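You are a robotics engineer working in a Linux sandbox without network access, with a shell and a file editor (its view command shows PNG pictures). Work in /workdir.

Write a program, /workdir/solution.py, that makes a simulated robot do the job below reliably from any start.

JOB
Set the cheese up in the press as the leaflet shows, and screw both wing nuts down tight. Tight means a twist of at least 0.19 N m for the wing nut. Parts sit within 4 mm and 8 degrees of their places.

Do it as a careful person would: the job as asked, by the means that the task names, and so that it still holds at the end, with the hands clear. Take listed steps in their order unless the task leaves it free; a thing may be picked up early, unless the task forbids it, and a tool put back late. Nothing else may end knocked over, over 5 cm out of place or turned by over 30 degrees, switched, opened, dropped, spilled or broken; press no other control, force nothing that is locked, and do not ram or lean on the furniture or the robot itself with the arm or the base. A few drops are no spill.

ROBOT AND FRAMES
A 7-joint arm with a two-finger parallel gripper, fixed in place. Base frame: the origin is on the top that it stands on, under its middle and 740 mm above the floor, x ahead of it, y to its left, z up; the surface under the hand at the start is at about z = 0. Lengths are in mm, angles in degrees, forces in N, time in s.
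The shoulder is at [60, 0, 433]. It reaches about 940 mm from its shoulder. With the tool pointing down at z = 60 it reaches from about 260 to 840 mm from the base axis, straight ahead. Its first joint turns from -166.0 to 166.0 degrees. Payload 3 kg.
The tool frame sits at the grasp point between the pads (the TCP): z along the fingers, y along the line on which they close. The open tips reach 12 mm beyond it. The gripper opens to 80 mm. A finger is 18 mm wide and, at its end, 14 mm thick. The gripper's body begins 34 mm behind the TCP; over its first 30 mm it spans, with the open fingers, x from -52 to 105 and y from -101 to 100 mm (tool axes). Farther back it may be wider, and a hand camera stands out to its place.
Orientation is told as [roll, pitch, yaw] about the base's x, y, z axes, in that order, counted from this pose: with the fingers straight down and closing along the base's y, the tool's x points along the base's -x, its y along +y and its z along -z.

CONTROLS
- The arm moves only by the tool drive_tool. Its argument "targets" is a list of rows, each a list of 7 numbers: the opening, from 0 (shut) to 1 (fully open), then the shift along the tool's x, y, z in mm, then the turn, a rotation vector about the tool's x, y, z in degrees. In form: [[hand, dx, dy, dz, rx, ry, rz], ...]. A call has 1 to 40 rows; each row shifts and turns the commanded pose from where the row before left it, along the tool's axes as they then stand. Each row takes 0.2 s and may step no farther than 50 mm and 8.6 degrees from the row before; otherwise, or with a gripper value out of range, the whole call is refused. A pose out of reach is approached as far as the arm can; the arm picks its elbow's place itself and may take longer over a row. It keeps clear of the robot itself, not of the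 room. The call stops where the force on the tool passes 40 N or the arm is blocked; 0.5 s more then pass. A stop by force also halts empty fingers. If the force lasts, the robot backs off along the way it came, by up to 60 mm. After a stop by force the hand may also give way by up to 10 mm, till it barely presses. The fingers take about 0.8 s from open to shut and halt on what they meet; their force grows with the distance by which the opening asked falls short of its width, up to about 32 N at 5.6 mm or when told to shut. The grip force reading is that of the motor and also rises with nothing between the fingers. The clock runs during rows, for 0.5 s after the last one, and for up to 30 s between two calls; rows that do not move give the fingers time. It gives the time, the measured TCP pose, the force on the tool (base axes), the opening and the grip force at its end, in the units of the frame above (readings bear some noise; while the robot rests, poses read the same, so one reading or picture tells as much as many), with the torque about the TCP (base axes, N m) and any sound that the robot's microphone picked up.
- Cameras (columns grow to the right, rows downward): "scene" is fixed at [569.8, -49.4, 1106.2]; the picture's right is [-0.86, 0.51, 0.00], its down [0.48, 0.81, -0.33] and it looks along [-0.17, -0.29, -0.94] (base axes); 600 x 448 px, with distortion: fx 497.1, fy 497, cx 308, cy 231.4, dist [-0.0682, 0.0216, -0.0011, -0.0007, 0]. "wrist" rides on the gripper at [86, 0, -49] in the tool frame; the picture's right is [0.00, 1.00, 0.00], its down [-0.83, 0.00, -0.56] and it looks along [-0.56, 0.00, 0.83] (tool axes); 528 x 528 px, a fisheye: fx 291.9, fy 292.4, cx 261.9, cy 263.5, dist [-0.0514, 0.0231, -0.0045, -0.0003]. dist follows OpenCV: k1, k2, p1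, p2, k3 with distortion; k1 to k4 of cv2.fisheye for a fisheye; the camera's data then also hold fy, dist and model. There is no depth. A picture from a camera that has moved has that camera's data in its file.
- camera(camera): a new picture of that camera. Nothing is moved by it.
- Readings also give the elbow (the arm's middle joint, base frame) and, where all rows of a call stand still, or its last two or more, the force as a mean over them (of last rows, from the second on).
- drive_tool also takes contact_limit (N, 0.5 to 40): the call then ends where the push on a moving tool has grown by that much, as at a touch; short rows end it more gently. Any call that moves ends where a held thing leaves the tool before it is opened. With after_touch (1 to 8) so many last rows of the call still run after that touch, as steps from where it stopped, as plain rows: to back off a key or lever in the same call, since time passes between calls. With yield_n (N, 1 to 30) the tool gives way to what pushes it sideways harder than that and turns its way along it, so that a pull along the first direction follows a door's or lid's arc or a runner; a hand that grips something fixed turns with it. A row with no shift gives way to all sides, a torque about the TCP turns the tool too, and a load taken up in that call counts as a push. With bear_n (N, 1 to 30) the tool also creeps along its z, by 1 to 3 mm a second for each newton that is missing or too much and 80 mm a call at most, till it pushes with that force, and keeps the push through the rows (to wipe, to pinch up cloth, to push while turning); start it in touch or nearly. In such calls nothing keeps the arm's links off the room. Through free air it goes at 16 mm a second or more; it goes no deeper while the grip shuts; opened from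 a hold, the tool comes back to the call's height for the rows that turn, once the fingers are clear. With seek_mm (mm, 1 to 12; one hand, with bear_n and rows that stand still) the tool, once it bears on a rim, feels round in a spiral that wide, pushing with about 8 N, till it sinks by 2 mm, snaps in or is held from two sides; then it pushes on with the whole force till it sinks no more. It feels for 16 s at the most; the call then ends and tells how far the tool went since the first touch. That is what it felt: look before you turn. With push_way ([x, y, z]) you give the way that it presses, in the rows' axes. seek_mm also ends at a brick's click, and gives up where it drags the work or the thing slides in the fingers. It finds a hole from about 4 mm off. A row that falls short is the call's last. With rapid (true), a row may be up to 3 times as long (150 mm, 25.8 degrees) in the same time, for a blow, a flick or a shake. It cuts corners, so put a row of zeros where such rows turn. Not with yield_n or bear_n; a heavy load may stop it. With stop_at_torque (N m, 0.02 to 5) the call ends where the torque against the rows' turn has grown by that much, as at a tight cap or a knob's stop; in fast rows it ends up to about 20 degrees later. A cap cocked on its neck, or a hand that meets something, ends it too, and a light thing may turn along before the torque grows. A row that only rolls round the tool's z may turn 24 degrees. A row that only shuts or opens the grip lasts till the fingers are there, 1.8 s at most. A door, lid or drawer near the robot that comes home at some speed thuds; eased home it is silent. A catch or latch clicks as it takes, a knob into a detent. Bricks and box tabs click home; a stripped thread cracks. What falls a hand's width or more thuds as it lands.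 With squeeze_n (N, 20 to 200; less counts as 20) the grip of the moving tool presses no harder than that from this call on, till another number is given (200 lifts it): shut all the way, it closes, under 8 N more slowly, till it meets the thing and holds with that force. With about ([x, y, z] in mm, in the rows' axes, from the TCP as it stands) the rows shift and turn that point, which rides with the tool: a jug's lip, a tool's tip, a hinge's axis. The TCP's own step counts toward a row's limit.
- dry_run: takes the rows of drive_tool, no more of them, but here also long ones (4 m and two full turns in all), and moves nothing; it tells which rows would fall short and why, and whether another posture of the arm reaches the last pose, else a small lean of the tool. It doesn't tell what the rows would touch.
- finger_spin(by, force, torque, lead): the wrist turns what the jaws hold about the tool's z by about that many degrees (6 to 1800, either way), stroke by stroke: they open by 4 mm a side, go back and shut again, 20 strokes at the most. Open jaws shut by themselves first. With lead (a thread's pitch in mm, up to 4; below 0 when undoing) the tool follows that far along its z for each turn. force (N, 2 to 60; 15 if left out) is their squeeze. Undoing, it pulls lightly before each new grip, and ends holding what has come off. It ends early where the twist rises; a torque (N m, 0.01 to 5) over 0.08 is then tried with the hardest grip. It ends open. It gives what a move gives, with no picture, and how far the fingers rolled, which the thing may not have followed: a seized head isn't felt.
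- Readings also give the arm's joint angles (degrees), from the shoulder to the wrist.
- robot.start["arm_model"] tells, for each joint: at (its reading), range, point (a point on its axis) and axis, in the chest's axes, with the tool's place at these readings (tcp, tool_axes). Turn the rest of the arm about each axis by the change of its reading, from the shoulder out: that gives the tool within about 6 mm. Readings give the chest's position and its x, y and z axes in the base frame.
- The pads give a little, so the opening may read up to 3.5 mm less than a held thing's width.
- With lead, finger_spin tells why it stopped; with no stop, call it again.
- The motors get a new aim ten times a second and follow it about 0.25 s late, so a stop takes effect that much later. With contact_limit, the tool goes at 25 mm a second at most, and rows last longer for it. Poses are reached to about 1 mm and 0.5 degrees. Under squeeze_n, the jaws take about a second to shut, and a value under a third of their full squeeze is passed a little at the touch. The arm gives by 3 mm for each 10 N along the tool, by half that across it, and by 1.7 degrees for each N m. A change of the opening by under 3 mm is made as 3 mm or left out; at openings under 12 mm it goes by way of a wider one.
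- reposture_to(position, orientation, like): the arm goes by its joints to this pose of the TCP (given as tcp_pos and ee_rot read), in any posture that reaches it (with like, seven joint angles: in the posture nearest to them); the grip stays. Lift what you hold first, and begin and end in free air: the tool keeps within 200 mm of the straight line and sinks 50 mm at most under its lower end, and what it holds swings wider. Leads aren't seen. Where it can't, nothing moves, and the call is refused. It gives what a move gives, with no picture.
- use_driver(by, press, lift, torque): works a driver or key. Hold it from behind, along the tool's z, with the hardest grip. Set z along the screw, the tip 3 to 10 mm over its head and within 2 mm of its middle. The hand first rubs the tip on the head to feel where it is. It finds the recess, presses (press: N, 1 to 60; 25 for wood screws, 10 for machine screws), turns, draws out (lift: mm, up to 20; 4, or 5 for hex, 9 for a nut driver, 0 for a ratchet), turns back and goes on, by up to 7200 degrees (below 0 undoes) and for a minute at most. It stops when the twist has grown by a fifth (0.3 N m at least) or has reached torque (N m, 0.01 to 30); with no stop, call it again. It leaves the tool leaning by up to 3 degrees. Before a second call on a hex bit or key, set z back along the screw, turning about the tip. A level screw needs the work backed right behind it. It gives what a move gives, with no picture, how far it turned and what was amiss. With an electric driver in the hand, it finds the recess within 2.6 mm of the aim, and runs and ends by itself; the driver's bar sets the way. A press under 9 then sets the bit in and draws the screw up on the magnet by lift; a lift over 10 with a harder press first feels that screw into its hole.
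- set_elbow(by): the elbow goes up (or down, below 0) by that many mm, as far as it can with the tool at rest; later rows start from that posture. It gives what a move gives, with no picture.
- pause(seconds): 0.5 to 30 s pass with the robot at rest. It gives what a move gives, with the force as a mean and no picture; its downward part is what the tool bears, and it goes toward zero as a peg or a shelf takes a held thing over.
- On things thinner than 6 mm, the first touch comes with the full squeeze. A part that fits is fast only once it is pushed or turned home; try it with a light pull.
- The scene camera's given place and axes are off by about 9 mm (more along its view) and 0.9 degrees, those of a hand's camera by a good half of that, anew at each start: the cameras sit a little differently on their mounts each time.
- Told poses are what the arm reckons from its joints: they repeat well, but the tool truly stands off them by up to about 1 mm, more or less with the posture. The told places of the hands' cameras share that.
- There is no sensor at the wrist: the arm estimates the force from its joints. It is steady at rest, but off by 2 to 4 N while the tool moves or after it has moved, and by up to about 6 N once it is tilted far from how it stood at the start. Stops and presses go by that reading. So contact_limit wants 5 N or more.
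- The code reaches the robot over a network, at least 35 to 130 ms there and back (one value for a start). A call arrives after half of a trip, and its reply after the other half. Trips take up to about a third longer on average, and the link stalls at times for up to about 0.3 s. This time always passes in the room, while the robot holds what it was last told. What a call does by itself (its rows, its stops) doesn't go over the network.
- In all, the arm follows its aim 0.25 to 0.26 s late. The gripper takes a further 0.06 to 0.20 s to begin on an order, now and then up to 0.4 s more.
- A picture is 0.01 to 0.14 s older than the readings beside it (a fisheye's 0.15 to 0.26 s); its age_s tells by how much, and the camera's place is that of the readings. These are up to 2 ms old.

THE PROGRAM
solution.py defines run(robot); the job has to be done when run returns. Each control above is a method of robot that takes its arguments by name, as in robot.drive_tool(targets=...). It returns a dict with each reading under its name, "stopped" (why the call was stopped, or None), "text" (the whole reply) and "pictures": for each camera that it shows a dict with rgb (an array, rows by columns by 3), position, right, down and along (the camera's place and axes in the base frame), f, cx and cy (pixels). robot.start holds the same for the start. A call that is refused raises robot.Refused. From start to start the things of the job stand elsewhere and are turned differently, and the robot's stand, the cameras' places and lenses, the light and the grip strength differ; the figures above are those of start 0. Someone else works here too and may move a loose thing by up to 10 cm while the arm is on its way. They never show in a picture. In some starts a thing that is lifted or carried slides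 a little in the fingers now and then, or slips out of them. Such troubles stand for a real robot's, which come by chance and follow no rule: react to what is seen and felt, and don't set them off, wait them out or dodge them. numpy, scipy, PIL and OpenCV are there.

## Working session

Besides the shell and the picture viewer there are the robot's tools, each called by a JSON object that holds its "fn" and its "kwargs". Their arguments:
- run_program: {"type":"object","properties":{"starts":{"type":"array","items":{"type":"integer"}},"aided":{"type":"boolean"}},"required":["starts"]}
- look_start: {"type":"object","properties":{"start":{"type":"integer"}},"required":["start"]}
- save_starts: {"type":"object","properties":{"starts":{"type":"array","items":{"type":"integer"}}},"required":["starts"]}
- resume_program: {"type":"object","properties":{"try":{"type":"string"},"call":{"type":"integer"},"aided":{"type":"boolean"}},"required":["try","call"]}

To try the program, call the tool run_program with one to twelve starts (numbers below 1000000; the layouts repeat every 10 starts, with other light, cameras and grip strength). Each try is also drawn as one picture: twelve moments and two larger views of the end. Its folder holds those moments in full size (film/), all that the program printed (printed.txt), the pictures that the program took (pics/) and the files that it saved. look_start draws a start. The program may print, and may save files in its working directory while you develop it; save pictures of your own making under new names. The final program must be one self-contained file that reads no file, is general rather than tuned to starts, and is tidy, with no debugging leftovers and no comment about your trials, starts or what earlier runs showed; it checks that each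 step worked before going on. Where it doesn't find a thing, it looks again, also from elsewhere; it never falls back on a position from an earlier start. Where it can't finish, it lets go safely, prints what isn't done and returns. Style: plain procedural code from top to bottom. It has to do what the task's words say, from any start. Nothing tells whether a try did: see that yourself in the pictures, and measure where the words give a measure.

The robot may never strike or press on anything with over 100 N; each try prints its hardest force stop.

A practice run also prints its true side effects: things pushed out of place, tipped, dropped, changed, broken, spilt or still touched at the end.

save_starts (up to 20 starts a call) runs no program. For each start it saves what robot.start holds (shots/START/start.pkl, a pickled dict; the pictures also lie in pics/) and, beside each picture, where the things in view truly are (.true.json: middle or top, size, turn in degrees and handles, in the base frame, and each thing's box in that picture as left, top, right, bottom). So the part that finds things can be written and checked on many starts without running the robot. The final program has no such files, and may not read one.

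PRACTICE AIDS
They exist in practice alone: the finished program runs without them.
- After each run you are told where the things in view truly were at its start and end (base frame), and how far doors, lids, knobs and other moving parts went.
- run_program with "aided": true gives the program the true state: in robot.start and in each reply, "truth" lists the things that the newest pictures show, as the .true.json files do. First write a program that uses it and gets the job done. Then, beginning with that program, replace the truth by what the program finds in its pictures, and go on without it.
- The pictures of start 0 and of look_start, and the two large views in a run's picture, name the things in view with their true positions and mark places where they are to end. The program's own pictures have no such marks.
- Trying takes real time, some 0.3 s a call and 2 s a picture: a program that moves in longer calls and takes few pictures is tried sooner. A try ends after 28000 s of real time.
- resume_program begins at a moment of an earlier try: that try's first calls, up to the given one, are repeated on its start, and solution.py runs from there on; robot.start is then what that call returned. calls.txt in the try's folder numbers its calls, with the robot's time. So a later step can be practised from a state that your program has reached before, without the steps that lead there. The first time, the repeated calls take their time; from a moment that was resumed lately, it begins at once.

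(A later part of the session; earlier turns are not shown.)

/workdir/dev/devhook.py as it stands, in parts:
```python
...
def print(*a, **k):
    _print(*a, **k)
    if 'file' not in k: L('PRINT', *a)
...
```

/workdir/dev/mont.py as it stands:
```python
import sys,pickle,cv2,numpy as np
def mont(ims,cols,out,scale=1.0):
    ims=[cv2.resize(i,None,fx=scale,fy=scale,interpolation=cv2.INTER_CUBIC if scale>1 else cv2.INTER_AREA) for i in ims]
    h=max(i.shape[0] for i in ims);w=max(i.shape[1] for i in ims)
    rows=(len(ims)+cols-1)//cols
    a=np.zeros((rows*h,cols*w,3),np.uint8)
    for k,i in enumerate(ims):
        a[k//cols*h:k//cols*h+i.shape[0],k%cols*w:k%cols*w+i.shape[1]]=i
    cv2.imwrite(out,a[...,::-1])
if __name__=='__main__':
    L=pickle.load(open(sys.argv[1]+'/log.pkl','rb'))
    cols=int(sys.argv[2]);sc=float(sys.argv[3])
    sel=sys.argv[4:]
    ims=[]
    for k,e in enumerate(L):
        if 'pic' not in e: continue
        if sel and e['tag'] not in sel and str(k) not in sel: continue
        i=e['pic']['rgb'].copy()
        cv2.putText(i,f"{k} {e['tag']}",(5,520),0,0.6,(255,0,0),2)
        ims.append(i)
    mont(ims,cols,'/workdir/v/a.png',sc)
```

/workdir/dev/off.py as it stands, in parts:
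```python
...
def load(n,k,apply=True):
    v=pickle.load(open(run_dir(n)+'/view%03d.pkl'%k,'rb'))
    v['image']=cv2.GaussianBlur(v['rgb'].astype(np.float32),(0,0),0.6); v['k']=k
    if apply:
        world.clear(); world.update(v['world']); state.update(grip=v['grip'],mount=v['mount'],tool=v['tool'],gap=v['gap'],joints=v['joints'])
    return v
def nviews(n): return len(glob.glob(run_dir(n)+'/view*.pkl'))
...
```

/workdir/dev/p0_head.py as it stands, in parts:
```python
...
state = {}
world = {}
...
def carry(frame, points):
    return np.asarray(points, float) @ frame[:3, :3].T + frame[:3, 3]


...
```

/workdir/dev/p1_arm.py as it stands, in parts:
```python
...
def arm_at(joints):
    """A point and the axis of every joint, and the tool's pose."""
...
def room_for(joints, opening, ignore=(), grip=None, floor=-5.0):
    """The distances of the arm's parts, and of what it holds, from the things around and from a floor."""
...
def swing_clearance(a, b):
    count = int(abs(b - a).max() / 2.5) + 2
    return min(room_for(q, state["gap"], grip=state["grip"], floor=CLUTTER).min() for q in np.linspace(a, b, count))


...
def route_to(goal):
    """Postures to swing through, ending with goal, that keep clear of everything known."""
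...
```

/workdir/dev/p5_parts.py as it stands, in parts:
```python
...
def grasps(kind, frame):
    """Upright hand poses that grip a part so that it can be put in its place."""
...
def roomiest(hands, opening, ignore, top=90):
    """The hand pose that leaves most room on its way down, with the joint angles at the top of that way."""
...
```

```bash
cd /workdir/runs; for d in 021_start30 021_start32 021_start37; do grep -B6 -A2 "PRINT bar" $d/log.txt | cut -c1-190; grep -n "reposture" $d/calls.txt | tail -1 | cut -c1-50; done; grep -h "DROP\|LANDED" 021_*/log.txt | cut -c8-130
```

```text
 207.4    travelled: p=[311.0, -257.6, 289.8] rot=[0.1, 0.0, 28.4] F=[0.4, 0.9, -0.3] T=[-0.15, 0.26, -0.19] gap=80.1 q=[-46, -18, 1, 162, 0, 36, -74] 
 208.5 look 24 fallen nut 2 p=[ 311.  -257.6  289.8] rpy=[ 0.1  0.  28.4] gap 80.1
 209.6 look 25 fallen nut 2 p=[ 311.  -257.6  289.8] rpy=[ 0.1  0.  28.4] gap 80.1
 209.6 LANDED nut 2 [292.0, -263.0, 14.0] tilt 0 yaw 78.0 [0.0, 27.0] moved 22
 209.6 > pick_up bar 
 209.6 > grip bar 
 212.8 PRINT bar the arm was stopped on its way (the force on the tool passed its limit at 102 N (the readings are from after the stop); the commanded pose is now the measured one)
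 215.8    drive run 4 {'contact_limit': 20}: p=[300.2, -339.2, 303.3] rot=[13.2, -6.3, -40.5] F=[-1.1, 0.6, -2.3] T=[-0.07, 0.02, -0.41] gap=80.1 q=[-56, -11, -2, 153, 23, 38, -37] 
 215.8 > pick_up follower 
147:147 257.2 s reposture_to
 216.6    travelled: p=[386.8, 94.3, 289.7] rot=[0.0, 0.1, 90.0] F=[0.3, -3.6, -0.1] T=[0.07, 0.19, 0.03] gap=79.7 q=[15, -22, 1, 166, 0, 36, -74] 
 217.7 look 24 fallen nut 2 p=[386.8  94.4 289.7] rpy=[-0.   0.1 90.1] gap 79.7
 219.0 look 25 fallen nut 2 p=[386.8  94.4 289.7] rpy=[-0.   0.1 90.1] gap 79.7
 219.0 LANDED nut 2 [986.0, 924.0, -726.0] tilt 0 yaw -180.0 [-740.0, -713.0] moved 1049
 219.0 > pick_up bar 
 219.0 > grip bar 
 223.0 PRINT bar the arm was stopped on its way (the force on the tool passed its limit at 40 N (the readings are from after the stop); the commanded pose is now the measured one)
 226.1    drive run 4 {'contact_limit': 20}: p=[449.2, -0.1, 295.0] rot=[25.3, -6.5, -17.2] F=[-0.3, -2.7, -0.3] T=[0.49, -0.07, 0.05] gap=79.7 q=[-11, -16, 8, 161, 51, 33, -31] 
 226.1 > pick_up follower 
177:177 320.4 s reposture_to
 200.6    travelled: p=[435.3, 67.2, 289.9] rot=[0.1, 0.1, 84.1] F=[0.7, -2.1, 0.8] T=[0.29, -0.13, 0.12] gap=79.6 q=[10, -14, 0, 158, 0, 36, -74] 
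 201.7 look 24 fallen nut 2 p=[435.2  67.2 289.8] rpy=[ 0.1  0.1 84.2] gap 79.6
 202.9 look 25 fallen nut 2 p=[435.2  67.2 289.8] rpy=[ 0.1  0.1 84.2] gap 79.6
 202.9 LANDED nut 2 [639.0, 59.0, 11.0] tilt 90 yaw -177.0 [-7.0, 30.0] moved 202
 202.9 > pick_up bar 
 202.9 > grip bar 
 207.3 PRINT bar the arm was stopped on its way (the force on the tool passed its limit at 40 N (the readings are from after the stop); the commanded pose is now the measured one)
 210.3    drive run 3 {'contact_limit': 20}: p=[490.6, -34.1, 295.0] rot=[29.8, 21.9, -53.2] F=[0.6, 1.5, -1.2] T=[-0.03, 0.05, 0.08] gap=79.6 q=[-14, -5, 0, 149, 54, 46, 2] 
 210.3 > pick_up follower 
174:174 303.9 s reposture_to
DROP spring 1 [ 486.  -291.   143.3] tilt 26
LANDED spring 1 [468.0, -356.0, 11.0] tilt 90 yaw -167.0 [0.0, 23.0] moved 67
DROP nut 1 [ 458.2 -337.4  203.4] tilt 22
LANDED nut 1 [442.0, 739.0, -731.0] tilt 121 yaw -64.0 [-747.0, -715.0] moved 1077
DROP spring 2 [ 253.2 -272.1  193.5] tilt 8
LANDED spring 2 [242.0, -319.0, 11.0] tilt 90 yaw 176.0 [-3.0, 26.0] moved 48
DROP nut 2 [ 282.3 -282.3  208.7] tilt 2
LANDED nut 2 [292.0, -263.0, 14.0] tilt 0 yaw 78.0 [0.0, 27.0] moved 22
DROP mould [ 489.  -328.8   87.3] tilt 0
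LANDED mould [515.0, -336.0, 55.0] tilt 13 yaw 95.0 [-2.0, 112.0] moved 27
DROP spring 1 [ 445.6 -248.5  121.5] tilt 18
LANDED spring 1 [457.0, -220.0, 11.0] tilt 90 yaw -85.0 [-3.0, 26.0] moved 31
DROP nut 1 [ 414.3 -354.4  201.2] tilt 1
LANDED nut 1 [428.0, -343.0, 10.0] tilt 90 yaw -80.0 [0.0, 21.0] moved 18
DROP spring 2 [ 347.8 -290.7  180.8] tilt 0
LANDED spring 2 [340.0, -247.0, 18.0] tilt 0 yaw 124.0 [0.0, 36.0] moved 44
DROP nut 2 [ 333.8 -229.9  208.8] tilt 18
LANDED nut 2 [837.0, 101.0, -730.0] tilt 90 yaw -64.0 [-740.0, -719.0] moved 602
DROP bar [ 132.8 -342.9  323.7] tilt 18
LANDED bar [133.0, -357.0, 12.0] tilt 0 yaw -129.0 [0.0, 24.0] moved 14
DROP follower [ 473.  -297.1  154. ] tilt 0
LANDED follower [456.0, -292.0, 30.0] tilt 0 yaw 117.0 [0.0, 60.0] moved 18
DROP mould [ 553.9 -339.3   85.6] tilt 0
LANDED mould [562.0, -353.0, 43.0] tilt 0 yaw 134.0 [0.0, 85.0] moved 16
DROP pan [ 503.6 -369.8  134.3] tilt 0
LANDED pan [563.0, -484.0, 10.0] tilt 0 yaw 142.0 [0.0, 20.0] moved 129
DROP spring 1 [576.6 123.5 187.9] tilt 32
LANDED spring 1 [530.0, 135.0, 18.0] tilt 0 yaw -112.0 [0.0, 36.0] moved 48
DROP nut 1 [588.8  24.6 220.1] tilt 23
LANDED nut 1 [629.0, 126.0, 14.0] tilt 0 yaw 179.0 [0.0, 27.0] moved 109
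DROP spring 2 [513.6 101.3 342.6] tilt 33
LANDED spring 2 [41.0, -336.0, -729.0] tilt 90 yaw 120.0 [-740.0, -717.0] moved 644
DROP nut 2 [392.5  59.4 210.2] tilt 18
LANDED nut 2 [986.0, 924.0, -726.0] tilt 0 yaw -180.0 [-740.0, -713.0] moved 1049
DROP mould [541.9  96.3 156.1] tilt 1
LANDED mould [563.0, 79.0, 59.0] tilt 18 yaw 155.0 [-7.0, 124.0] moved 27
DROP pan [554.9 -57.9 128.9] tilt 1
LANDED pan [549.0, -42.0, 70.0] tilt 25 yaw 139.0 [20.0, 119.0] moved 17
DROP spring 1 [275.3 -70.5 188.9] tilt 4
LANDED spring 1 [294.0, -67.0, 28.0] tilt 0 yaw 141.0 [10.0, 46.0] moved 19
DROP nut 1 [ 458.9 -213.7  189.5] tilt 1
LANDED nut 1 [475.0, -152.0, 11.0] tilt 90 yaw 148.0 [-7.0, 30.0] moved 64
DROP nut 2 [ 405.4 -138.3  209.9] tilt 17
LANDED nut 2 [949.0, -629.0, -730.0] tilt 90 yaw -111.0 [-740.0, -719.0] moved 732
DROP bar [ 391.3 -409.4  207. ] tilt 25
LANDED bar [366.0, -448.0, 36.0] tilt 12 yaw -168.0 [0.0, 72.0] moved 46
DROP follower [ 321.9 -447.9  220.4] tilt 0
LANDED follower [353.0, -505.0, 53.0] tilt 45 yaw 92.0 [-2.0, 108.0] moved 65
DROP mould [ 450.1 -333.5  135.1] tilt 0
LANDED mould [526.0, -251.0, 62.0] tilt 22 yaw 163.0 [-9.0, 133.0] moved 112
DROP pan [ 588.7 -473.3  103. ] tilt 0
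LANDED pan [581.0, -513.0, 10.0] tilt 0 yaw 153.0 [0.0, 20.0] moved 40
DROP spring 1 [555.4 113.8 131.2] tilt 21
LANDED spring 1 [533.0, 149.0, 11.0] tilt 90 yaw 151.0 [-3.0, 26.0] moved 42
DROP nut 1 [560.3  -0.2 211.7] tilt 1
LANDED nut 1 [537.0, 41.0, 14.0] tilt 0 yaw 166.0 [0.0, 27.0] moved 47
DROP spring 2 [477.9   5.  188.6] tilt 0
LANDED spring 2 [458.0, 33.0, 18.0] tilt 0 yaw 156.0 [0.0, 36.0] moved 34
DROP nut 2 [439.7  27.7 225.4] tilt 18
LANDED nut 2 [639.0, 59.0, 11.0] tilt 90 yaw -177.0 [-7.0, 30.0] moved 202
DROP mould [540.3  82.7 157.2] tilt 0
LANDED mould [600.0, 114.0, 43.0] tilt 0 yaw 152.0 [0.0, 85.0] moved 67
DROP pan [536.6  99.5 146.5] tilt 0
LANDED pan [440.0, 189.0, 17.0] tilt 177 yaw -55.0 [4.0, 31.0] moved 132
DROP spring 1 [474.9 222.9 124.8] tilt 19
LANDED spring 1 [434.0, 238.0, 11.0] tilt 90 yaw -26.0 [-3.0, 26.0] moved 44
DROP nut 1 [492.7 153.7 188.4] tilt 1
LANDED nut 1 [468.0, 169.0, 14.0] tilt 0 yaw -170.0 [0.0, 27.0] moved 29
DROP spring 2 [460.  130.9 181.6] tilt 1
LANDED spring 2 [427.0, 199.0, 11.0] tilt 90 yaw 79.0 [-5.0, 28.0] moved 76
DROP nut 2 [402.1 143.  215.5] tilt 17
LANDED nut 2 [464.0, 274.0, 9.0] tilt 121 yaw 58.0 [-7.0, 25.0] moved 145
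DROP bar [593.  -19.9 215.1] tilt 25
LANDED bar [567.0, -89.0, 34.0] tilt 10 yaw -92.0 [0.0, 69.0] moved 74
DROP mould [616.5 152.9  85. ] tilt 0
LANDED mould [627.0, 214.0, 43.0] tilt 0 yaw 159.0 [0.0, 85.0] moved 62
DROP pan [811.2  27.7 215.3] tilt 0
LANDED pan [812.0, 29.0, 10.0] tilt 0 yaw -170.0 [0.0, 20.0] moved 2
```

```bash
cd /workdir/dev; ls ../runs/021_start30 | tr '\n' ' '; cat > t13.py <<'E'
from off import *
for st in (30,32,37):
    d='/workdir/runs/021_start%d'%st
    v=load(d,25); state.update(v['state']); 
    c=roomiest(grasps('bar',world['bar']),65,['bar'])
    r=route_to(c[1]); print(st,'start',state['joints'].round(), 'rods',carry(world['press'],[[-100,0,220],[100,0,220]]).round().tolist())
    a=state['joints']
    for b in r:
        print('  leg',b.round(),arm_at(b)[2][:3,3].round(),'clear %.0f'%swing_clearance(a,b))
        if abs(b[4]-a[4])>90:
            for f in np.linspace(0,.5,6):
                q=a+(b-a)*f; ro=room_for(q,80,floor=45); print('      ',q.round(),arm_at(q)[2][:3,3].round(),'%.0f'%ro.min(),ro.argmin())
        a=b
E
python3 t13.py
```

```text
calls.txt film film.png log.txt pics printed.txt solution.py view000.pkl view001.pkl view002.pkl view003.pkl view004.pkl view005.pkl view006.pkl view007.pkl view008.pkl view009.pkl view010.pkl view011.pkl view012.pkl view013.pkl view014.pkl view015.pkl view016.pkl view017.pkl view018.pkl view019.pkl view020.pkl view021.pkl view022.pkl view023.pkl view024.pkl view025.pkl view026.pkl view027.pkl view028.pkl view029.pkl view030.pkl view031.pkl 30 start [-46. -18.   1. 162.   0.  36. -74.] rods [[276.0, -367.0, 220.0], [424.0, -501.0, 220.0]]
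  leg [-46. -26.   1. 159.   0.  46. -75.] [ 311. -258.  340.] clear 99
  leg [-90.  28.  12. 142. 154. -12. -23.] [  86. -292.  109.] clear 50
       [-46. -26.   1. 159.   0.  46. -75.] [ 311. -258.  340.] 135 26
       [-51. -20.   2. 158.  16.  40. -69.] [ 326. -281.  329.] 114 26
       [-55. -15.   3. 156.  31.  35. -64.] [ 329. -313.  317.] 88 26
       [-59. -10.   4. 154.  46.  29. -59.] [ 318. -351.  302.] 63 26
       [-64.  -4.   5. 152.  62.  23. -54.] [ 292. -386.  281.] 50 26
       [-68.   1.   6. 151.  77.  17. -49.] [ 253. -411.  254.] 55 29
32 start [ 15. -22.   1. 166.   0.  36. -74.] rods [[448.0, -52.0, 220.0], [646.0, -86.0, 220.0]]
  leg [ 15. -30.   1. 163.   0.  47. -74.] [387.  94. 340.] clear 132
  leg [-41.  25.   9. 148. 154.  -8.   3.] [ 262. -168.  109.] clear 26
       [ 15. -30.   1. 163.   0.  47. -74.] [387.  94. 340.] 169 38
       [ 10. -24.   2. 161.  16.  42. -66.] [413.  88. 328.] 147 26
       [  4. -19.   2. 160.  31.  36. -59.] [442.  67. 315.] 110 26
       [ -1. -13.   3. 158.  47.  30. -51.] [467.  30. 299.] 68 26
       [ -7.  -8.   4. 157.  62.  25. -43.] [481. -19. 277.] 31 26
       [-13.  -2.   5. 155.  77.  19. -35.] [478. -74. 250.] 37 26
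37 start [ 10. -14.   0. 158.   0.  36. -74.] rods [[441.0, -82.0, 220.0], [641.0, -75.0, 220.0]]
  leg [ 10. -29.   0. 148.   0.  61. -74.] [435.  68. 430.] clear 123
  leg [-41.  27.  11. 143. 154. -11.  -9.] [ 287. -173.  109.] clear 20
       [ 10. -29.   0. 148.   0.  61. -74.] [435.  68. 430.] 169 38
       [  5. -24.   1. 148.  15.  54. -68.] [466.  74. 410.] 196 38
       [ -0. -18.   2. 147.  31.  47. -61.] [500.  61. 391.] 185 19
       [ -5. -12.   3. 147.  46.  40. -54.] [530.  29. 368.] 156 19
       [-11.  -7.   4. 146.  62.  32. -48.] [549. -21. 339.] 121 26
       [-16.  -1.   6. 146.  77.  25. -41.] [549. -79. 302.] 89 0
```

View /workdir/runs/021_start30/film.png

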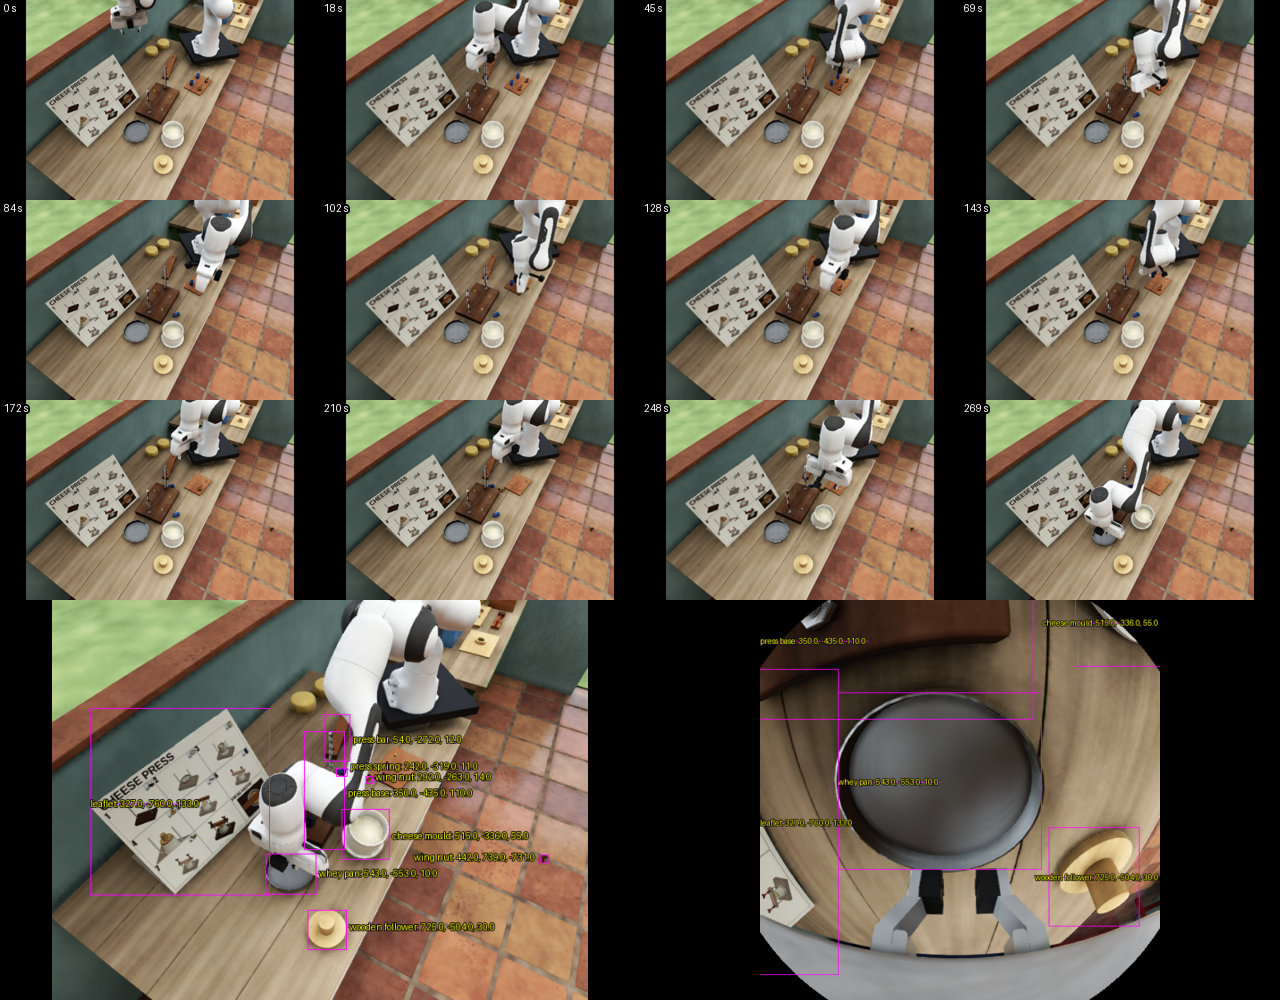

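```bash
cd /workdir/dev; cat > t13.py <<'E'
from off import *
for st in (30,32,37,31,33,38):
    d='/workdir/runs/021_start%d'%st
    ks=[k for k in range(nviews(d)) if load(d,k)['tag']=='fallen nut 2']
    v=load(d,ks[-1]); state.update(v['state']); 
    c=roomiest(grasps('bar',world['bar']),65,['bar'])
    r=route_to(c[1]); a=state['joints']
    for b in r:
        P=np.array([arm_at(q)[2][:3,3] for q in np.linspace(a,b,30)]); u=P[-1]-P[0]
        t=np.clip((P-P[0])@u/(u@u),0,1); dev=np.linalg.norm(P-P[0]-t[:,None]*u,axis=1).max()
        dev2=np.linalg.norm(P-np.linspace(P[0],P[-1],30),axis=1).max()
        print(st,b.round(),'dev %.0f %.0f'%(dev,dev2),'sink %.0f'%(min(P[0,2],P[-1,2])-P[:,2].min()))
        a=b
    print('   ',[l[:150] for l in open(d+'/log.txt') if 'travelled' in l and ' 109.' in l][:1])
print(state['arm']['range'])
E
python3 t13.py
```

```text
30 [-46. -26.   1. 159.   0.  46. -75.] dev 1 1 sink 0
30 [-90.  28.  12. 142. 154. -12. -23.] dev 146 150 sink 0
    []
32 [ 15. -30.   1. 163.   0.  47. -74.] dev 1 1 sink 0
32 [-41.  25.   9. 148. 154.  -8.   3.] dev 158 161 sink 0
    []
37 [ 10. -29.   0. 148.   0.  61. -74.] dev 8 8 sink 0
37 [-41.  27.  11. 143. 154. -11.  -9.] dev 185 193 sink 0
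    []
31 [-76. -37.  -0. 167.   0.  50.  -8.] dev 25 25 sink 0
31 [-79.  26.  10. 146. 154. -10.  -8.] dev 125 137 sink 0
    [' 210.6    travelled: p=[125.4, -264.3, 109.2] rot=[-0.2, 0.1, 143.9] F=[-2.1, -0.2, -0.2] T=[-0.09, -0.54, 0.02] gap=79.9 q=[-80, 26, 12, 147, 148, -1']
33 [-137.    8.   84.  157.  159.  -23.   26.] dev 147 148 sink 6
33 [-60.  24.   8. 149. 155.  -7.  44.] dev 26 27 sink 0
    []
38 [ 28. -32.   1. 150.   1.  62. -75.] dev 8 8 sink 0
38 [-24.  24.   7. 151. 155.  -6.  18.] dev 182 191 sink 0
    [' 208.5    travelled: p=[281.5, -105.0, 109.2] rot=[0.2, 0.2, 169.4] F=[0.1, -0.3, -0.5] T=[0.15, -0.04, 0.02] gap=79.8 q=[-22, 23, 7, 152, 148, -6, 27']
[[-164.  164.]
 [ -99.   99.]
 [-164.  164.]
 [   6.  174.]
 [-164.  164.]
 [ -33.  179.]
 [-209.  119.]]
```

```bash
cd /workdir/dev; ls -la; cat mk.sh; cat p0_head.py p1_arm.py
```

```text
total 252
drwxr-xr-x 2 agent agent  4096 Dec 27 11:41 .
drwxr-xr-x 9 agent agent  4096 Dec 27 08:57 ..
-rw-r--r-- 1 agent agent  1849 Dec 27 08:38 base.py
-rw-r--r-- 1 agent agent   248 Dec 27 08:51 cal9.npy
-rw-r--r-- 1 agent agent  1556 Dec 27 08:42 cam.py
-rw-r--r-- 1 agent agent  4363 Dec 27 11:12 devhook.py
-rw-r--r-- 1 agent agent  3268 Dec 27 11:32 drop1.py
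-rw-r--r-- 1 agent agent  1301 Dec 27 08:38 e1.py
-rw-r--r-- 1 agent agent  2086 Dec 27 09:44 e10.py
-rw-r--r-- 1 agent agent  1887 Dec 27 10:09 e11.py
-rw-r--r-- 1 agent agent  2003 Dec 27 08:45 e2.py
-rw-r--r-- 1 agent agent  3229 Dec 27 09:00 e3.py
-rw-r--r-- 1 agent agent  2897 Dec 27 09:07 e4.py
-rw-r--r-- 1 agent agent  2110 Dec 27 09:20 e5.py
-rw-r--r-- 1 agent agent  1633 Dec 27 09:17 e6.py
-rw-r--r-- 1 agent agent  2317 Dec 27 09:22 e7.py
-rw-r--r-- 1 agent agent  1979 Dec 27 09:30 e8.py
-rw-r--r-- 1 agent agent  3193 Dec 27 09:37 e9.py
-rw-r--r-- 1 agent agent     1 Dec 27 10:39 empty.py
-rw-r--r-- 1 agent agent  2800 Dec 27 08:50 fit0.py
-rw-r--r-- 1 agent agent   911 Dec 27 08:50 g1.py
-rw-r--r-- 1 agent agent  3424 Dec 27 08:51 g2.py
-rw-r--r-- 1 agent agent  1177 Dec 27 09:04 g3.py
-rw-r--r-- 1 agent agent  1011 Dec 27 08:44 k2.py
-rw-r--r-- 1 agent agent  1633 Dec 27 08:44 kin.py
-rwxr-xr-x 1 agent agent   116 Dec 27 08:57 mk.sh
-rw-r--r-- 1 agent agent   925 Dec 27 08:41 mont.py
-rw-r--r-- 1 agent agent  1944 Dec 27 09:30 nutfit.py
-rw-r--r-- 1 agent agent  3077 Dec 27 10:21 off.py
-rw-r--r-- 1 agent agent  4878 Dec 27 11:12 p0_head.py
-rw-r--r-- 1 agent agent 10995 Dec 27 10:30 p1_arm.py
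-rw-r--r-- 1 agent agent 11929 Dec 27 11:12 p2_see.py
-rw-r--r-- 1 agent agent  6349 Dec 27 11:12 p3_find.py
-rw-r--r-- 1 agent agent  5336 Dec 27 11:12 p4_track.py
-rw-r--r-- 1 agent agent 12635 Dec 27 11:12 p5_parts.py
-rw-r--r-- 1 agent agent  4084 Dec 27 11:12 p6_nuts.py
-rw-r--r-- 1 agent agent   384 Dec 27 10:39 p7_run.py
-rw-r--r-- 1 agent agent  1219 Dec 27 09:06 rings.py
-rw-r--r-- 1 agent agent  1613 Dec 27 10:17 s1.py
-rw-r--r-- 1 agent agent   876 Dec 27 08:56 t1.py
-rw-r--r-- 1 agent agent   188 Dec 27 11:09 t10.py
-rw-r--r-- 1 agent agent  2853 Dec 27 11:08 t11.py
-rw-r--r-- 1 agent agent  1020 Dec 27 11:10 t12.py
-rw-r--r-- 1 agent agent   805 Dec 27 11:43 t13.py
-rw-r--r-- 1 agent agent   542 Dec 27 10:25 t2.py
-rw-r--r-- 1 agent agent  1154 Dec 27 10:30 t3.py
-rw-r--r-- 1 agent agent   295 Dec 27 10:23 t4.py
-rw-r--r-- 1 agent agent  1600 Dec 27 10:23 t5.py
-rw-r--r-- 1 agent agent   861 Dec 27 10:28 t6.py
-rw-r--r-- 1 agent agent   872 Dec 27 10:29 t7.py
-rw-r--r-- 1 agent agent  1197 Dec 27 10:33 t8.py
-rw-r--r-- 1 agent agent  1536 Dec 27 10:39 t9.py
#!/bin/bash
cd /workdir/dev; cat p[0-9]_*.py devhook.py "$@" > ../solution.py; python3 -m py_compile ../solution.py
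"""Set the cheese up in the press and screw both wing nuts down.

The leaflet's order: whey pan between the pins, mould in the pan, follower on
the curd, bar over both rods, a spring on each rod, a wing nut on each rod.
Lengths are in mm, angles in degrees; poses are 4 x 4 matrices in the base frame.
"""
import itertools

import cv2
import numpy as np
from scipy.fft import fft2, ifft2
from scipy.optimize import least_squares
from scipy.spatial.transform import Rotation

# ---------------------------------------------------------------- the things

DECK = 32.0
ROD_X = 100.0
ROD_TOP = 220.0
BOARD_TOP = 10.0
PAN_FLOOR = 4.0
CURD_TOP = 52.0
CLUTTER = 45.0

# A tube is (x, y, inner radius, outer radius, bottom, top); a box is (x, y,
# half length, half width, bottom, top). A thing's origin is under its middle.
TUBES = {
    "press": [(x, 0, 0, 5, DECK, ROD_TOP) for x in (-ROD_X, ROD_X)]
    + [(x, y, 0, 3.8, DECK, 44) for x in (-52.9, 52.9) for y in (-52.9, 52.9)],
    "pan": [(0, 0, 66.6, 68.3, 0.5, 20), (0, 0, 0, 66.6, 0.5, PAN_FLOOR)],
    "mould": [(0, 0, 49.5, 52.7, 0, 85), (0, 0, 0, 59.5, 0, 4), (0, 0, 0, 49.5, 0, CURD_TOP)],
    "follower": [(0, 0, 0, 47, 0.5, 14), (0, 0, 0, 18.8, 14, 60)],
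    "spring": [(0, 0, 6.4, 12, 0, 36)],
    "nut": [(0, 0, 5, 10.5, 0, 14)],
    "cheese": [(0, 0, 0, 50, 3, 41)],
}
BOXES = {
    "press": [(0, 0, 129.3, 84.5, 0, DECK - 1)],
    "bar": [(0, 0, 124.8, 20.8, 0, 24)],
    "board": [(0, 0, 85, 60, 0, BOARD_TOP)],
    "nut": [(x, 0, 8, 2.3, 8, 26) for x in (-18, 18)],
    "stand": [(-15, 47, 175, 175, 65, 100), (10, 0, 125, 100, 100, 240), (-140, 160, 30, 30, 100, 1200)],
    "leaflet": [(0, 24 * i - 84, 210, 12, 0, 33 * (i + 1)) for i in range(8)],
}
ROUND = ("pan", "mould", "follower", "spring", "cheese")

state = {}
world = {}


class Trouble(Exception):
    """A step did not go as it should."""


# ---------------------------------------------------------------- geometry

def pose(xyz=(0, 0, 0), yaw=0.0, pitch=0.0, roll=0.0):
    frame = np.eye(4)
    frame[:3, :3] = Rotation.from_euler("xyz", [roll, pitch, yaw], degrees=True).as_matrix()
    frame[:3, 3] = xyz
    return frame


DOWN = np.diag([-1.0, 1.0, -1.0, 1.0])
inverse = np.linalg.inv


def hand_pose(xyz, yaw, lean=0.0):
    """Fingers down, the camera behind as seen along yaw; lean tips the fingers forward."""
    return pose(xyz, yaw, -lean) @ DOWN


def shifted(frame, by):
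    return pose(by) @ frame


def raised(frame, by):
    return shifted(frame, (0, 0, by))


def carry(frame, points):
    return np.asarray(points, float) @ frame[:3, :3].T + frame[:3, 3]


def heading(vector):
    return np.degrees(np.arctan2(vector[1], vector[0]))


def unit(angle):
    angle = np.radians(angle)
    return np.stack([np.cos(angle), np.sin(angle), 0 * angle], -1)


def wrap(angle, period=360.0):
    return (angle + period / 2) % period - period / 2


def tilt_of(frame):
    return np.degrees(np.arccos(min(1.0, abs(frame[2, 2]))))


def turn_between(a, b):
    return np.degrees(Rotation.from_matrix(a[:3, :3].T @ b[:3, :3]).as_rotvec())


def kind_of(name):
    return name.split()[0]


def distance_to(kind, points):
    """Signed distance of points, given in a thing's own frame, from that thing."""
    best = np.full(points.shape[:-1], np.inf)
    x, y, z = np.moveaxis(points, -1, 0)
    gaps = [[abs(x - cx) - a, abs(y - cy) - b, np.maximum(z0 - z, z - z1)]
            for cx, cy, a, b, z0, z1 in BOXES.get(kind, [])]
    for cx, cy, inner, outer, z0, z1 in TUBES.get(kind, []):
        r = np.hypot(x - cx, y - cy)
        gaps.append([np.maximum(r - outer, inner - r if inner else -outer), np.maximum(z0 - z, z - z1)])
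    for gap in map(np.array, gaps):
        best = np.minimum(best, np.linalg.norm(np.maximum(gap, 0), axis=0) + np.minimum(gap.max(0), 0))
    return best


def segment(a, b, spacing):
    """Points along a straight edge, each followed by the edge's direction."""
    a, b = np.array(a, float), np.array(b, float)
    length = np.linalg.norm(b - a)
    count = max(2, int(length / spacing))
    steps = (np.arange(count)[:, None] + 0.5) / count
    return np.c_[a + steps * (b - a), np.tile((b - a) / length, (count, 1))]


def ring(x, y, z, radius, spacing):
    count = max(16, int(2 * np.pi * radius / spacing))
    angles = np.arange(count) * 360.0 / count
    return np.c_[[x, y, z] + radius * unit(angles), unit(angles + 90)]


def rectangle(x, y, a, b, z, spacing):
    corners = [(x + a, y + b, z), (x - a, y + b, z), (x - a, y - b, z), (x + a, y - b, z)]
    return np.vstack([segment(corners[i - 1], corners[i], spacing) for i in range(4)])


def hull_points(kind):
    edges = [ring(x, y, z, r, 10) for x, y, _, r, *ends in TUBES.get(kind, []) for z in ends]
    edges += [rectangle(x, y, a, b, z, 10) for x, y, a, b, *ends in BOXES.get(kind, []) for z in ends]
    return np.vstack(edges)[:, :3]


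# ---------------------------------------------------------------- the arm

# Balls (x, y, z, radius) that fill the hand, its camera and the last link, in tool axes.
HAND_BALLS = np.array(
    [(0, y, -55, 22) for y in range(-81, 82, 18)]
    + [(0, y, -80, 30) for y in range(-75, 76, 25)]
    + [(-38, 0, -58, 18), (-38, 0, -84, 18), (92, 0, -62, 21), (58, 0, -77, 12), (0, -75, -138, 28)]
    + [(0, 0, z, 47) for z in (-140, -180, -220, -255)], float)
# Balls of the wrist and forearm: (back along the forearm, along joint 6's axis, radius).
ARM_BALLS = np.array([(0, 0, 50), (0, 55, 52), (60, 80, 42), (120, 85, 42), (180, 55, 50),
                      (240, 10, 58), (310, 0, 60)], float)
LIMIT_MARGIN = np.array([5, 5, 5, 1.5, 5, 2, 6])


def arm_at(joints):
    """A point and the axis of every joint, and the tool's pose."""
    model = state["arm"]
    turn, shift = np.eye(3), state["chest"]
    points, axes = [], []
    for axis, point, angle in zip(model["axis"], model["point"], np.radians(joints - model["at"])):
        points.append(turn @ point + shift)
        axes.append(turn @ axis)
        step = cv2.Rodrigues(axis * angle)[0]
        shift = shift + turn @ (point - step @ point)
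        turn = turn @ step
    tool = np.eye(4)
    tool[:3, :3] = turn @ model["tool_axes"].T
    tool[:3, 3] = turn @ model["tcp"] + shift
    return np.array(points), np.array(axes), tool


def joints_for(target, seed):
    """Joint angles near seed that put the tool at target, or None."""
    low, high = state["arm"]["range"].T + [LIMIT_MARGIN, -LIMIT_MARGIN]
    low[3] = 36.0
    stiffness = np.array([0.002, 0.002, 0.02, 0.002, 0.02, 0.002, 0.002])
    joints = np.clip(seed, low, high)
    for _ in range(40):
        points, axes, tool = arm_at(joints)
        twist = cv2.Rodrigues(target[:3, :3] @ tool[:3, :3].T)[0].ravel()
        error = np.r_[target[:3, 3] - tool[:3, 3], 200 * twist]
        jacobian = np.radians(np.r_[np.cross(axes, tool[:3, 3] - points).T, 200 * axes.T])
        push = jacobian.T @ error + stiffness ** 2 * (seed - joints)
        normal = jacobian.T @ jacobian + np.diag(stiffness ** 2 + 1e-5 * error @ error)
        step = np.linalg.solve(normal, push)
        free = ~(((joints <= low) & (step < 0)) | ((joints >= high) & (step > 0)))
        step[:] = 0
        step[free] = np.linalg.solve(normal[np.ix_(free, free)], push[free])
        joints = np.clip(joints + step * min(1, 20 / (abs(step).max() + 1e-9)), low, high)
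        if abs(step).max() < 0.02:
            break
    return joints if np.linalg.norm(error) < 0.5 else None


def from_shoulder(xyz):
    """Level distance and bearing of a point from the shoulder."""
    offset = np.asarray(xyz)[:2] - state["arm"]["point"][0][:2]
    return np.linalg.norm(offset), heading(offset)


def polar(distance, bearing, z):
    return np.r_[state["arm"]["point"][0][:2], z] + distance * unit(bearing)


def posture_for(target, folded=False):
    """Joint angles for a pose, elbow up. Folded, the hand hangs inside the wrist: for near things."""
    distance, bearing = from_shoulder(target[:3, 3])
    roll = bearing - heading(target[:3, 1]) + 90
    if folded:
        seed = [bearing + 5, 25, 10, 155, 150, -5, roll - 150]
    else:
        seed = [bearing, 25, 0, np.interp(distance, [300, 800], [160, 70]), 0, 25, roll]
    seed[6] = wrap(seed[6] + 45) - 45
    return joints_for(target, np.array(seed, float))


def room_at(points, ignore=()):
    """How far each point is from the nearest known thing."""
    return np.min([distance_to(kind_of(name), carry(inverse(frame), points))
                   for name, frame in world.items() if name not in ignore], axis=0)


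def room_for(joints, opening, ignore=(), grip=None, floor=-5.0):
    """The distances of the arm's parts, and of what it holds, from the things around and from a floor."""
    points, axes, tool = arm_at(joints)
    fingers = [(0, side * (opening / 2 + out), z, 9)
               for side in (-1, 1) for out, z in ((6, 3), (9, -12), (16, -26))]
    balls = np.r_[HAND_BALLS, fingers]
    centres = np.r_[carry(tool, balls[:, :3]),
                    points[5] - ARM_BALLS[:, :1] * axes[4] + ARM_BALLS[:, 1:2] * axes[5]]
    radii = np.r_[balls[:, 3], ARM_BALLS[:, 2]]
    if grip:
        load = carry(tool @ grip[1], hull_points(kind_of(grip[0])))
        centres, radii = np.r_[centres, load], np.r_[radii, np.zeros(len(load))]
    return np.minimum(room_at(centres, ignore), centres[:, 2] - floor) - radii


def swing_clearance(a, b):
    count = int(abs(b - a).max() / 2.5) + 2
    return min(room_for(q, state["gap"], grip=state["grip"], floor=CLUTTER).min() for q in np.linspace(a, b, count))


def stops_near(joints):
    """Postures above and beside a given one, from which the way may be clear."""
    tool = arm_at(joints)[2]
    distance, bearing = from_shoulder(tool[:3, 3])
    z = tool[2, 3]
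    if abs(joints[4]) > 90:
        stops = [posture_for(hand_pose(polar(225, bearing, 215), bearing + 180), folded=True)]
        for reach, height in ((312, 345), (290, 430)):
            above = hand_pose(polar(reach, bearing, height), bearing - joints[6])
            stops.append(joints_for(above, np.array([bearing, 0, 0, 160, 0, 30, joints[6]])))
        return stops
    reach = np.clip(distance, 312, 760)
    places = [(reach, 0, height) for height in (z + 50, z + 110, 345) if z < height <= 345]
    places.append((np.clip(distance, 290, 700), 0, 430))
    if state["grip"] and z < 250:
        places += [(reach, side * np.degrees(170 / reach), z + up) for side in (-1, 1) for up in (0, 70)]
    stops = []
    for reach, aside, height in places:
        above = pose(yaw=aside) @ tool
        above[:3, 3] = polar(reach, bearing + aside, height)
        stops.append(joints_for(above, joints + [aside, 0, 0, 0, 0, 0, 0]))
    return stops


def route_to(goal):
    """Postures to swing through, ending with goal, that keep clear of everything known."""
    start = state["joints"]
    at_ends = min(swing_clearance(start, start), swing_clearance(goal, goal)) - 1.5
    if swing_clearance(start, goal) >= min(20, at_ends):
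        return [goal]
    stops = [q for q in stops_near(start) + stops_near(goal) if q is not None]
    stops = [start] + [q for q in stops if swing_clearance(q, q) > 10] + [goal]
    places = np.array([arm_at(q)[2][:3, 3] for q in stops])
    cost = (abs(np.array(stops)[:, None] - stops).max(2) + 25 + places[:, 2] * (0.2 if state["grip"] else 0))
    last = len(stops) - 1
    routes = [(0, *via, last) for count in range(4) for via in itertools.permutations(range(1, last), count)]
    routes.sort(key=lambda route: cost[route[:-1], route[1:]].sum())
    legs = {}
    for margin in (20, 10):
        for route in routes:
            for leg in zip(route, route[1:]):
                if leg not in legs:
                    legs[leg] = swing_clearance(stops[leg[0]], stops[leg[1]])
                if legs[leg] < (min(margin, at_ends) if leg[0] == 0 or leg[1] == last else margin):
                    break
            else:
                return [stops[i] for i in route[1:]]
    raise Trouble("no clear way for the arm")


# ---------------------------------------------------------------- moving

def note(reply):
    roll, pitch, yaw = reply["ee_rot"]
    state.update(tool=pose(reply["tcp_pos"], yaw, pitch, roll) @ DOWN, gap=reply["finger_gap"],
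                 joints=np.array(reply["joint angles"], float), force=np.array(reply["contact_force"]),
                 torque=np.array(reply["torque"]))
    return reply


def drive(rows, **options):
    """Run rows of (shift, turn) with the present opening. Returns why it stopped, or None."""
    rows = [[state["opening"] / 80] + [float(v) for v in row] for row in rows]
    for first in range(0, len(rows), 40):
        reply = note(state["robot"].drive_tool(targets=rows[first:first + 40], **options))
        if reply["stopped"]:
            return reply["stopped"]
    return None


STILL = [0.0] * 6


def rows_to(target, step, start=None):
    start = state["tool"] if start is None else start
    shift, turn = target[:3, 3] - start[:3, 3], turn_between(start, target)
    count = int(max(np.linalg.norm(shift) / step, np.linalg.norm(turn) / min(8.0, step / 2))) + 1
    axes = [start[:3, :3] @ cv2.Rodrigues(np.radians(turn) * i / count)[0] for i in range(count)]
    return [np.r_[shift @ now, turn] / count for now in axes]


def move(target, step=25.0):
    """Go straight to a pose through free air."""
    stopped = drive(rows_to(target, step))
    if stopped or np.linalg.norm(state["tool"][:3, 3] - target[:3, 3]) > 6:
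        raise Trouble(f"the hand did not get to its place ({stopped})")


def move_exactly(target, step=25.0):
    move(target, step)
    for _ in range(3):
        if (np.linalg.norm(state["tool"][:3, 3] - target[:3, 3]) < 0.3
                and np.linalg.norm(turn_between(state["tool"], target)) < 0.2):
            break
        drive(rows_to(target, step) + [STILL])


def feel_to(target, step=2.0):
    """Go slowly toward a pose; True if something was touched on the way. An early touch is felt twice."""
    touch = np.full(3, np.inf)
    for _ in range(4):
        if not drive(rows_to(target, step), contact_limit=7.0):
            return False
        here = state["tool"][:3, 3]
        if np.linalg.norm(here - target[:3, 3]) < 8 or np.linalg.norm(here - touch) < 2.5:
            break
        touch = here
    return True


def set_opening(width):
    state["opening"] = float(np.clip(width, 0, 80))
    drive([STILL])


def swing(joints, splits=4):
    """Go by the joints. With a load only level ways are taken, so a refused swing is made in halves."""
    tool = arm_at(joints)[2]
    angles = Rotation.from_matrix((tool @ DOWN)[:3, :3]).as_euler("xyz", degrees=True)
    try:
        reply = note(state["robot"].reposture_to(position=tool[:3, 3].tolist(), orientation=angles.tolist(),
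                                                 like=joints.tolist()))
    except state["robot"].Refused as refusal:
        if not splits:
            raise Trouble(f"the arm cannot swing there ({refusal})")
        swing((state["joints"] + joints) / 2, splits - 1)
        return swing(joints, splits - 1)
    if reply["stopped"]:
        raise Trouble(f"the arm was stopped on its way ({reply['stopped']})")


def travel(goal):
    """Take the arm to the joint angles goal, round everything in the way."""
    if goal is None:
        raise Trouble("a place is out of reach")
    for joints in route_to(goal):
        swing(joints)


def begin(robot):
    world.clear()
    world["stand"] = pose()
    state.clear()
    state.update(robot=robot, opening=80.0, grip=None, mount=np.eye(4),
                 arm={key: np.array(value, float) for key, value in robot.start["arm_model"].items()},
                 chest=np.array(robot.start["chest position"], float))
    state["arm"]["axis"] /= np.linalg.norm(state["arm"]["axis"], axis=1)[:, None]
    note(robot.start)
```

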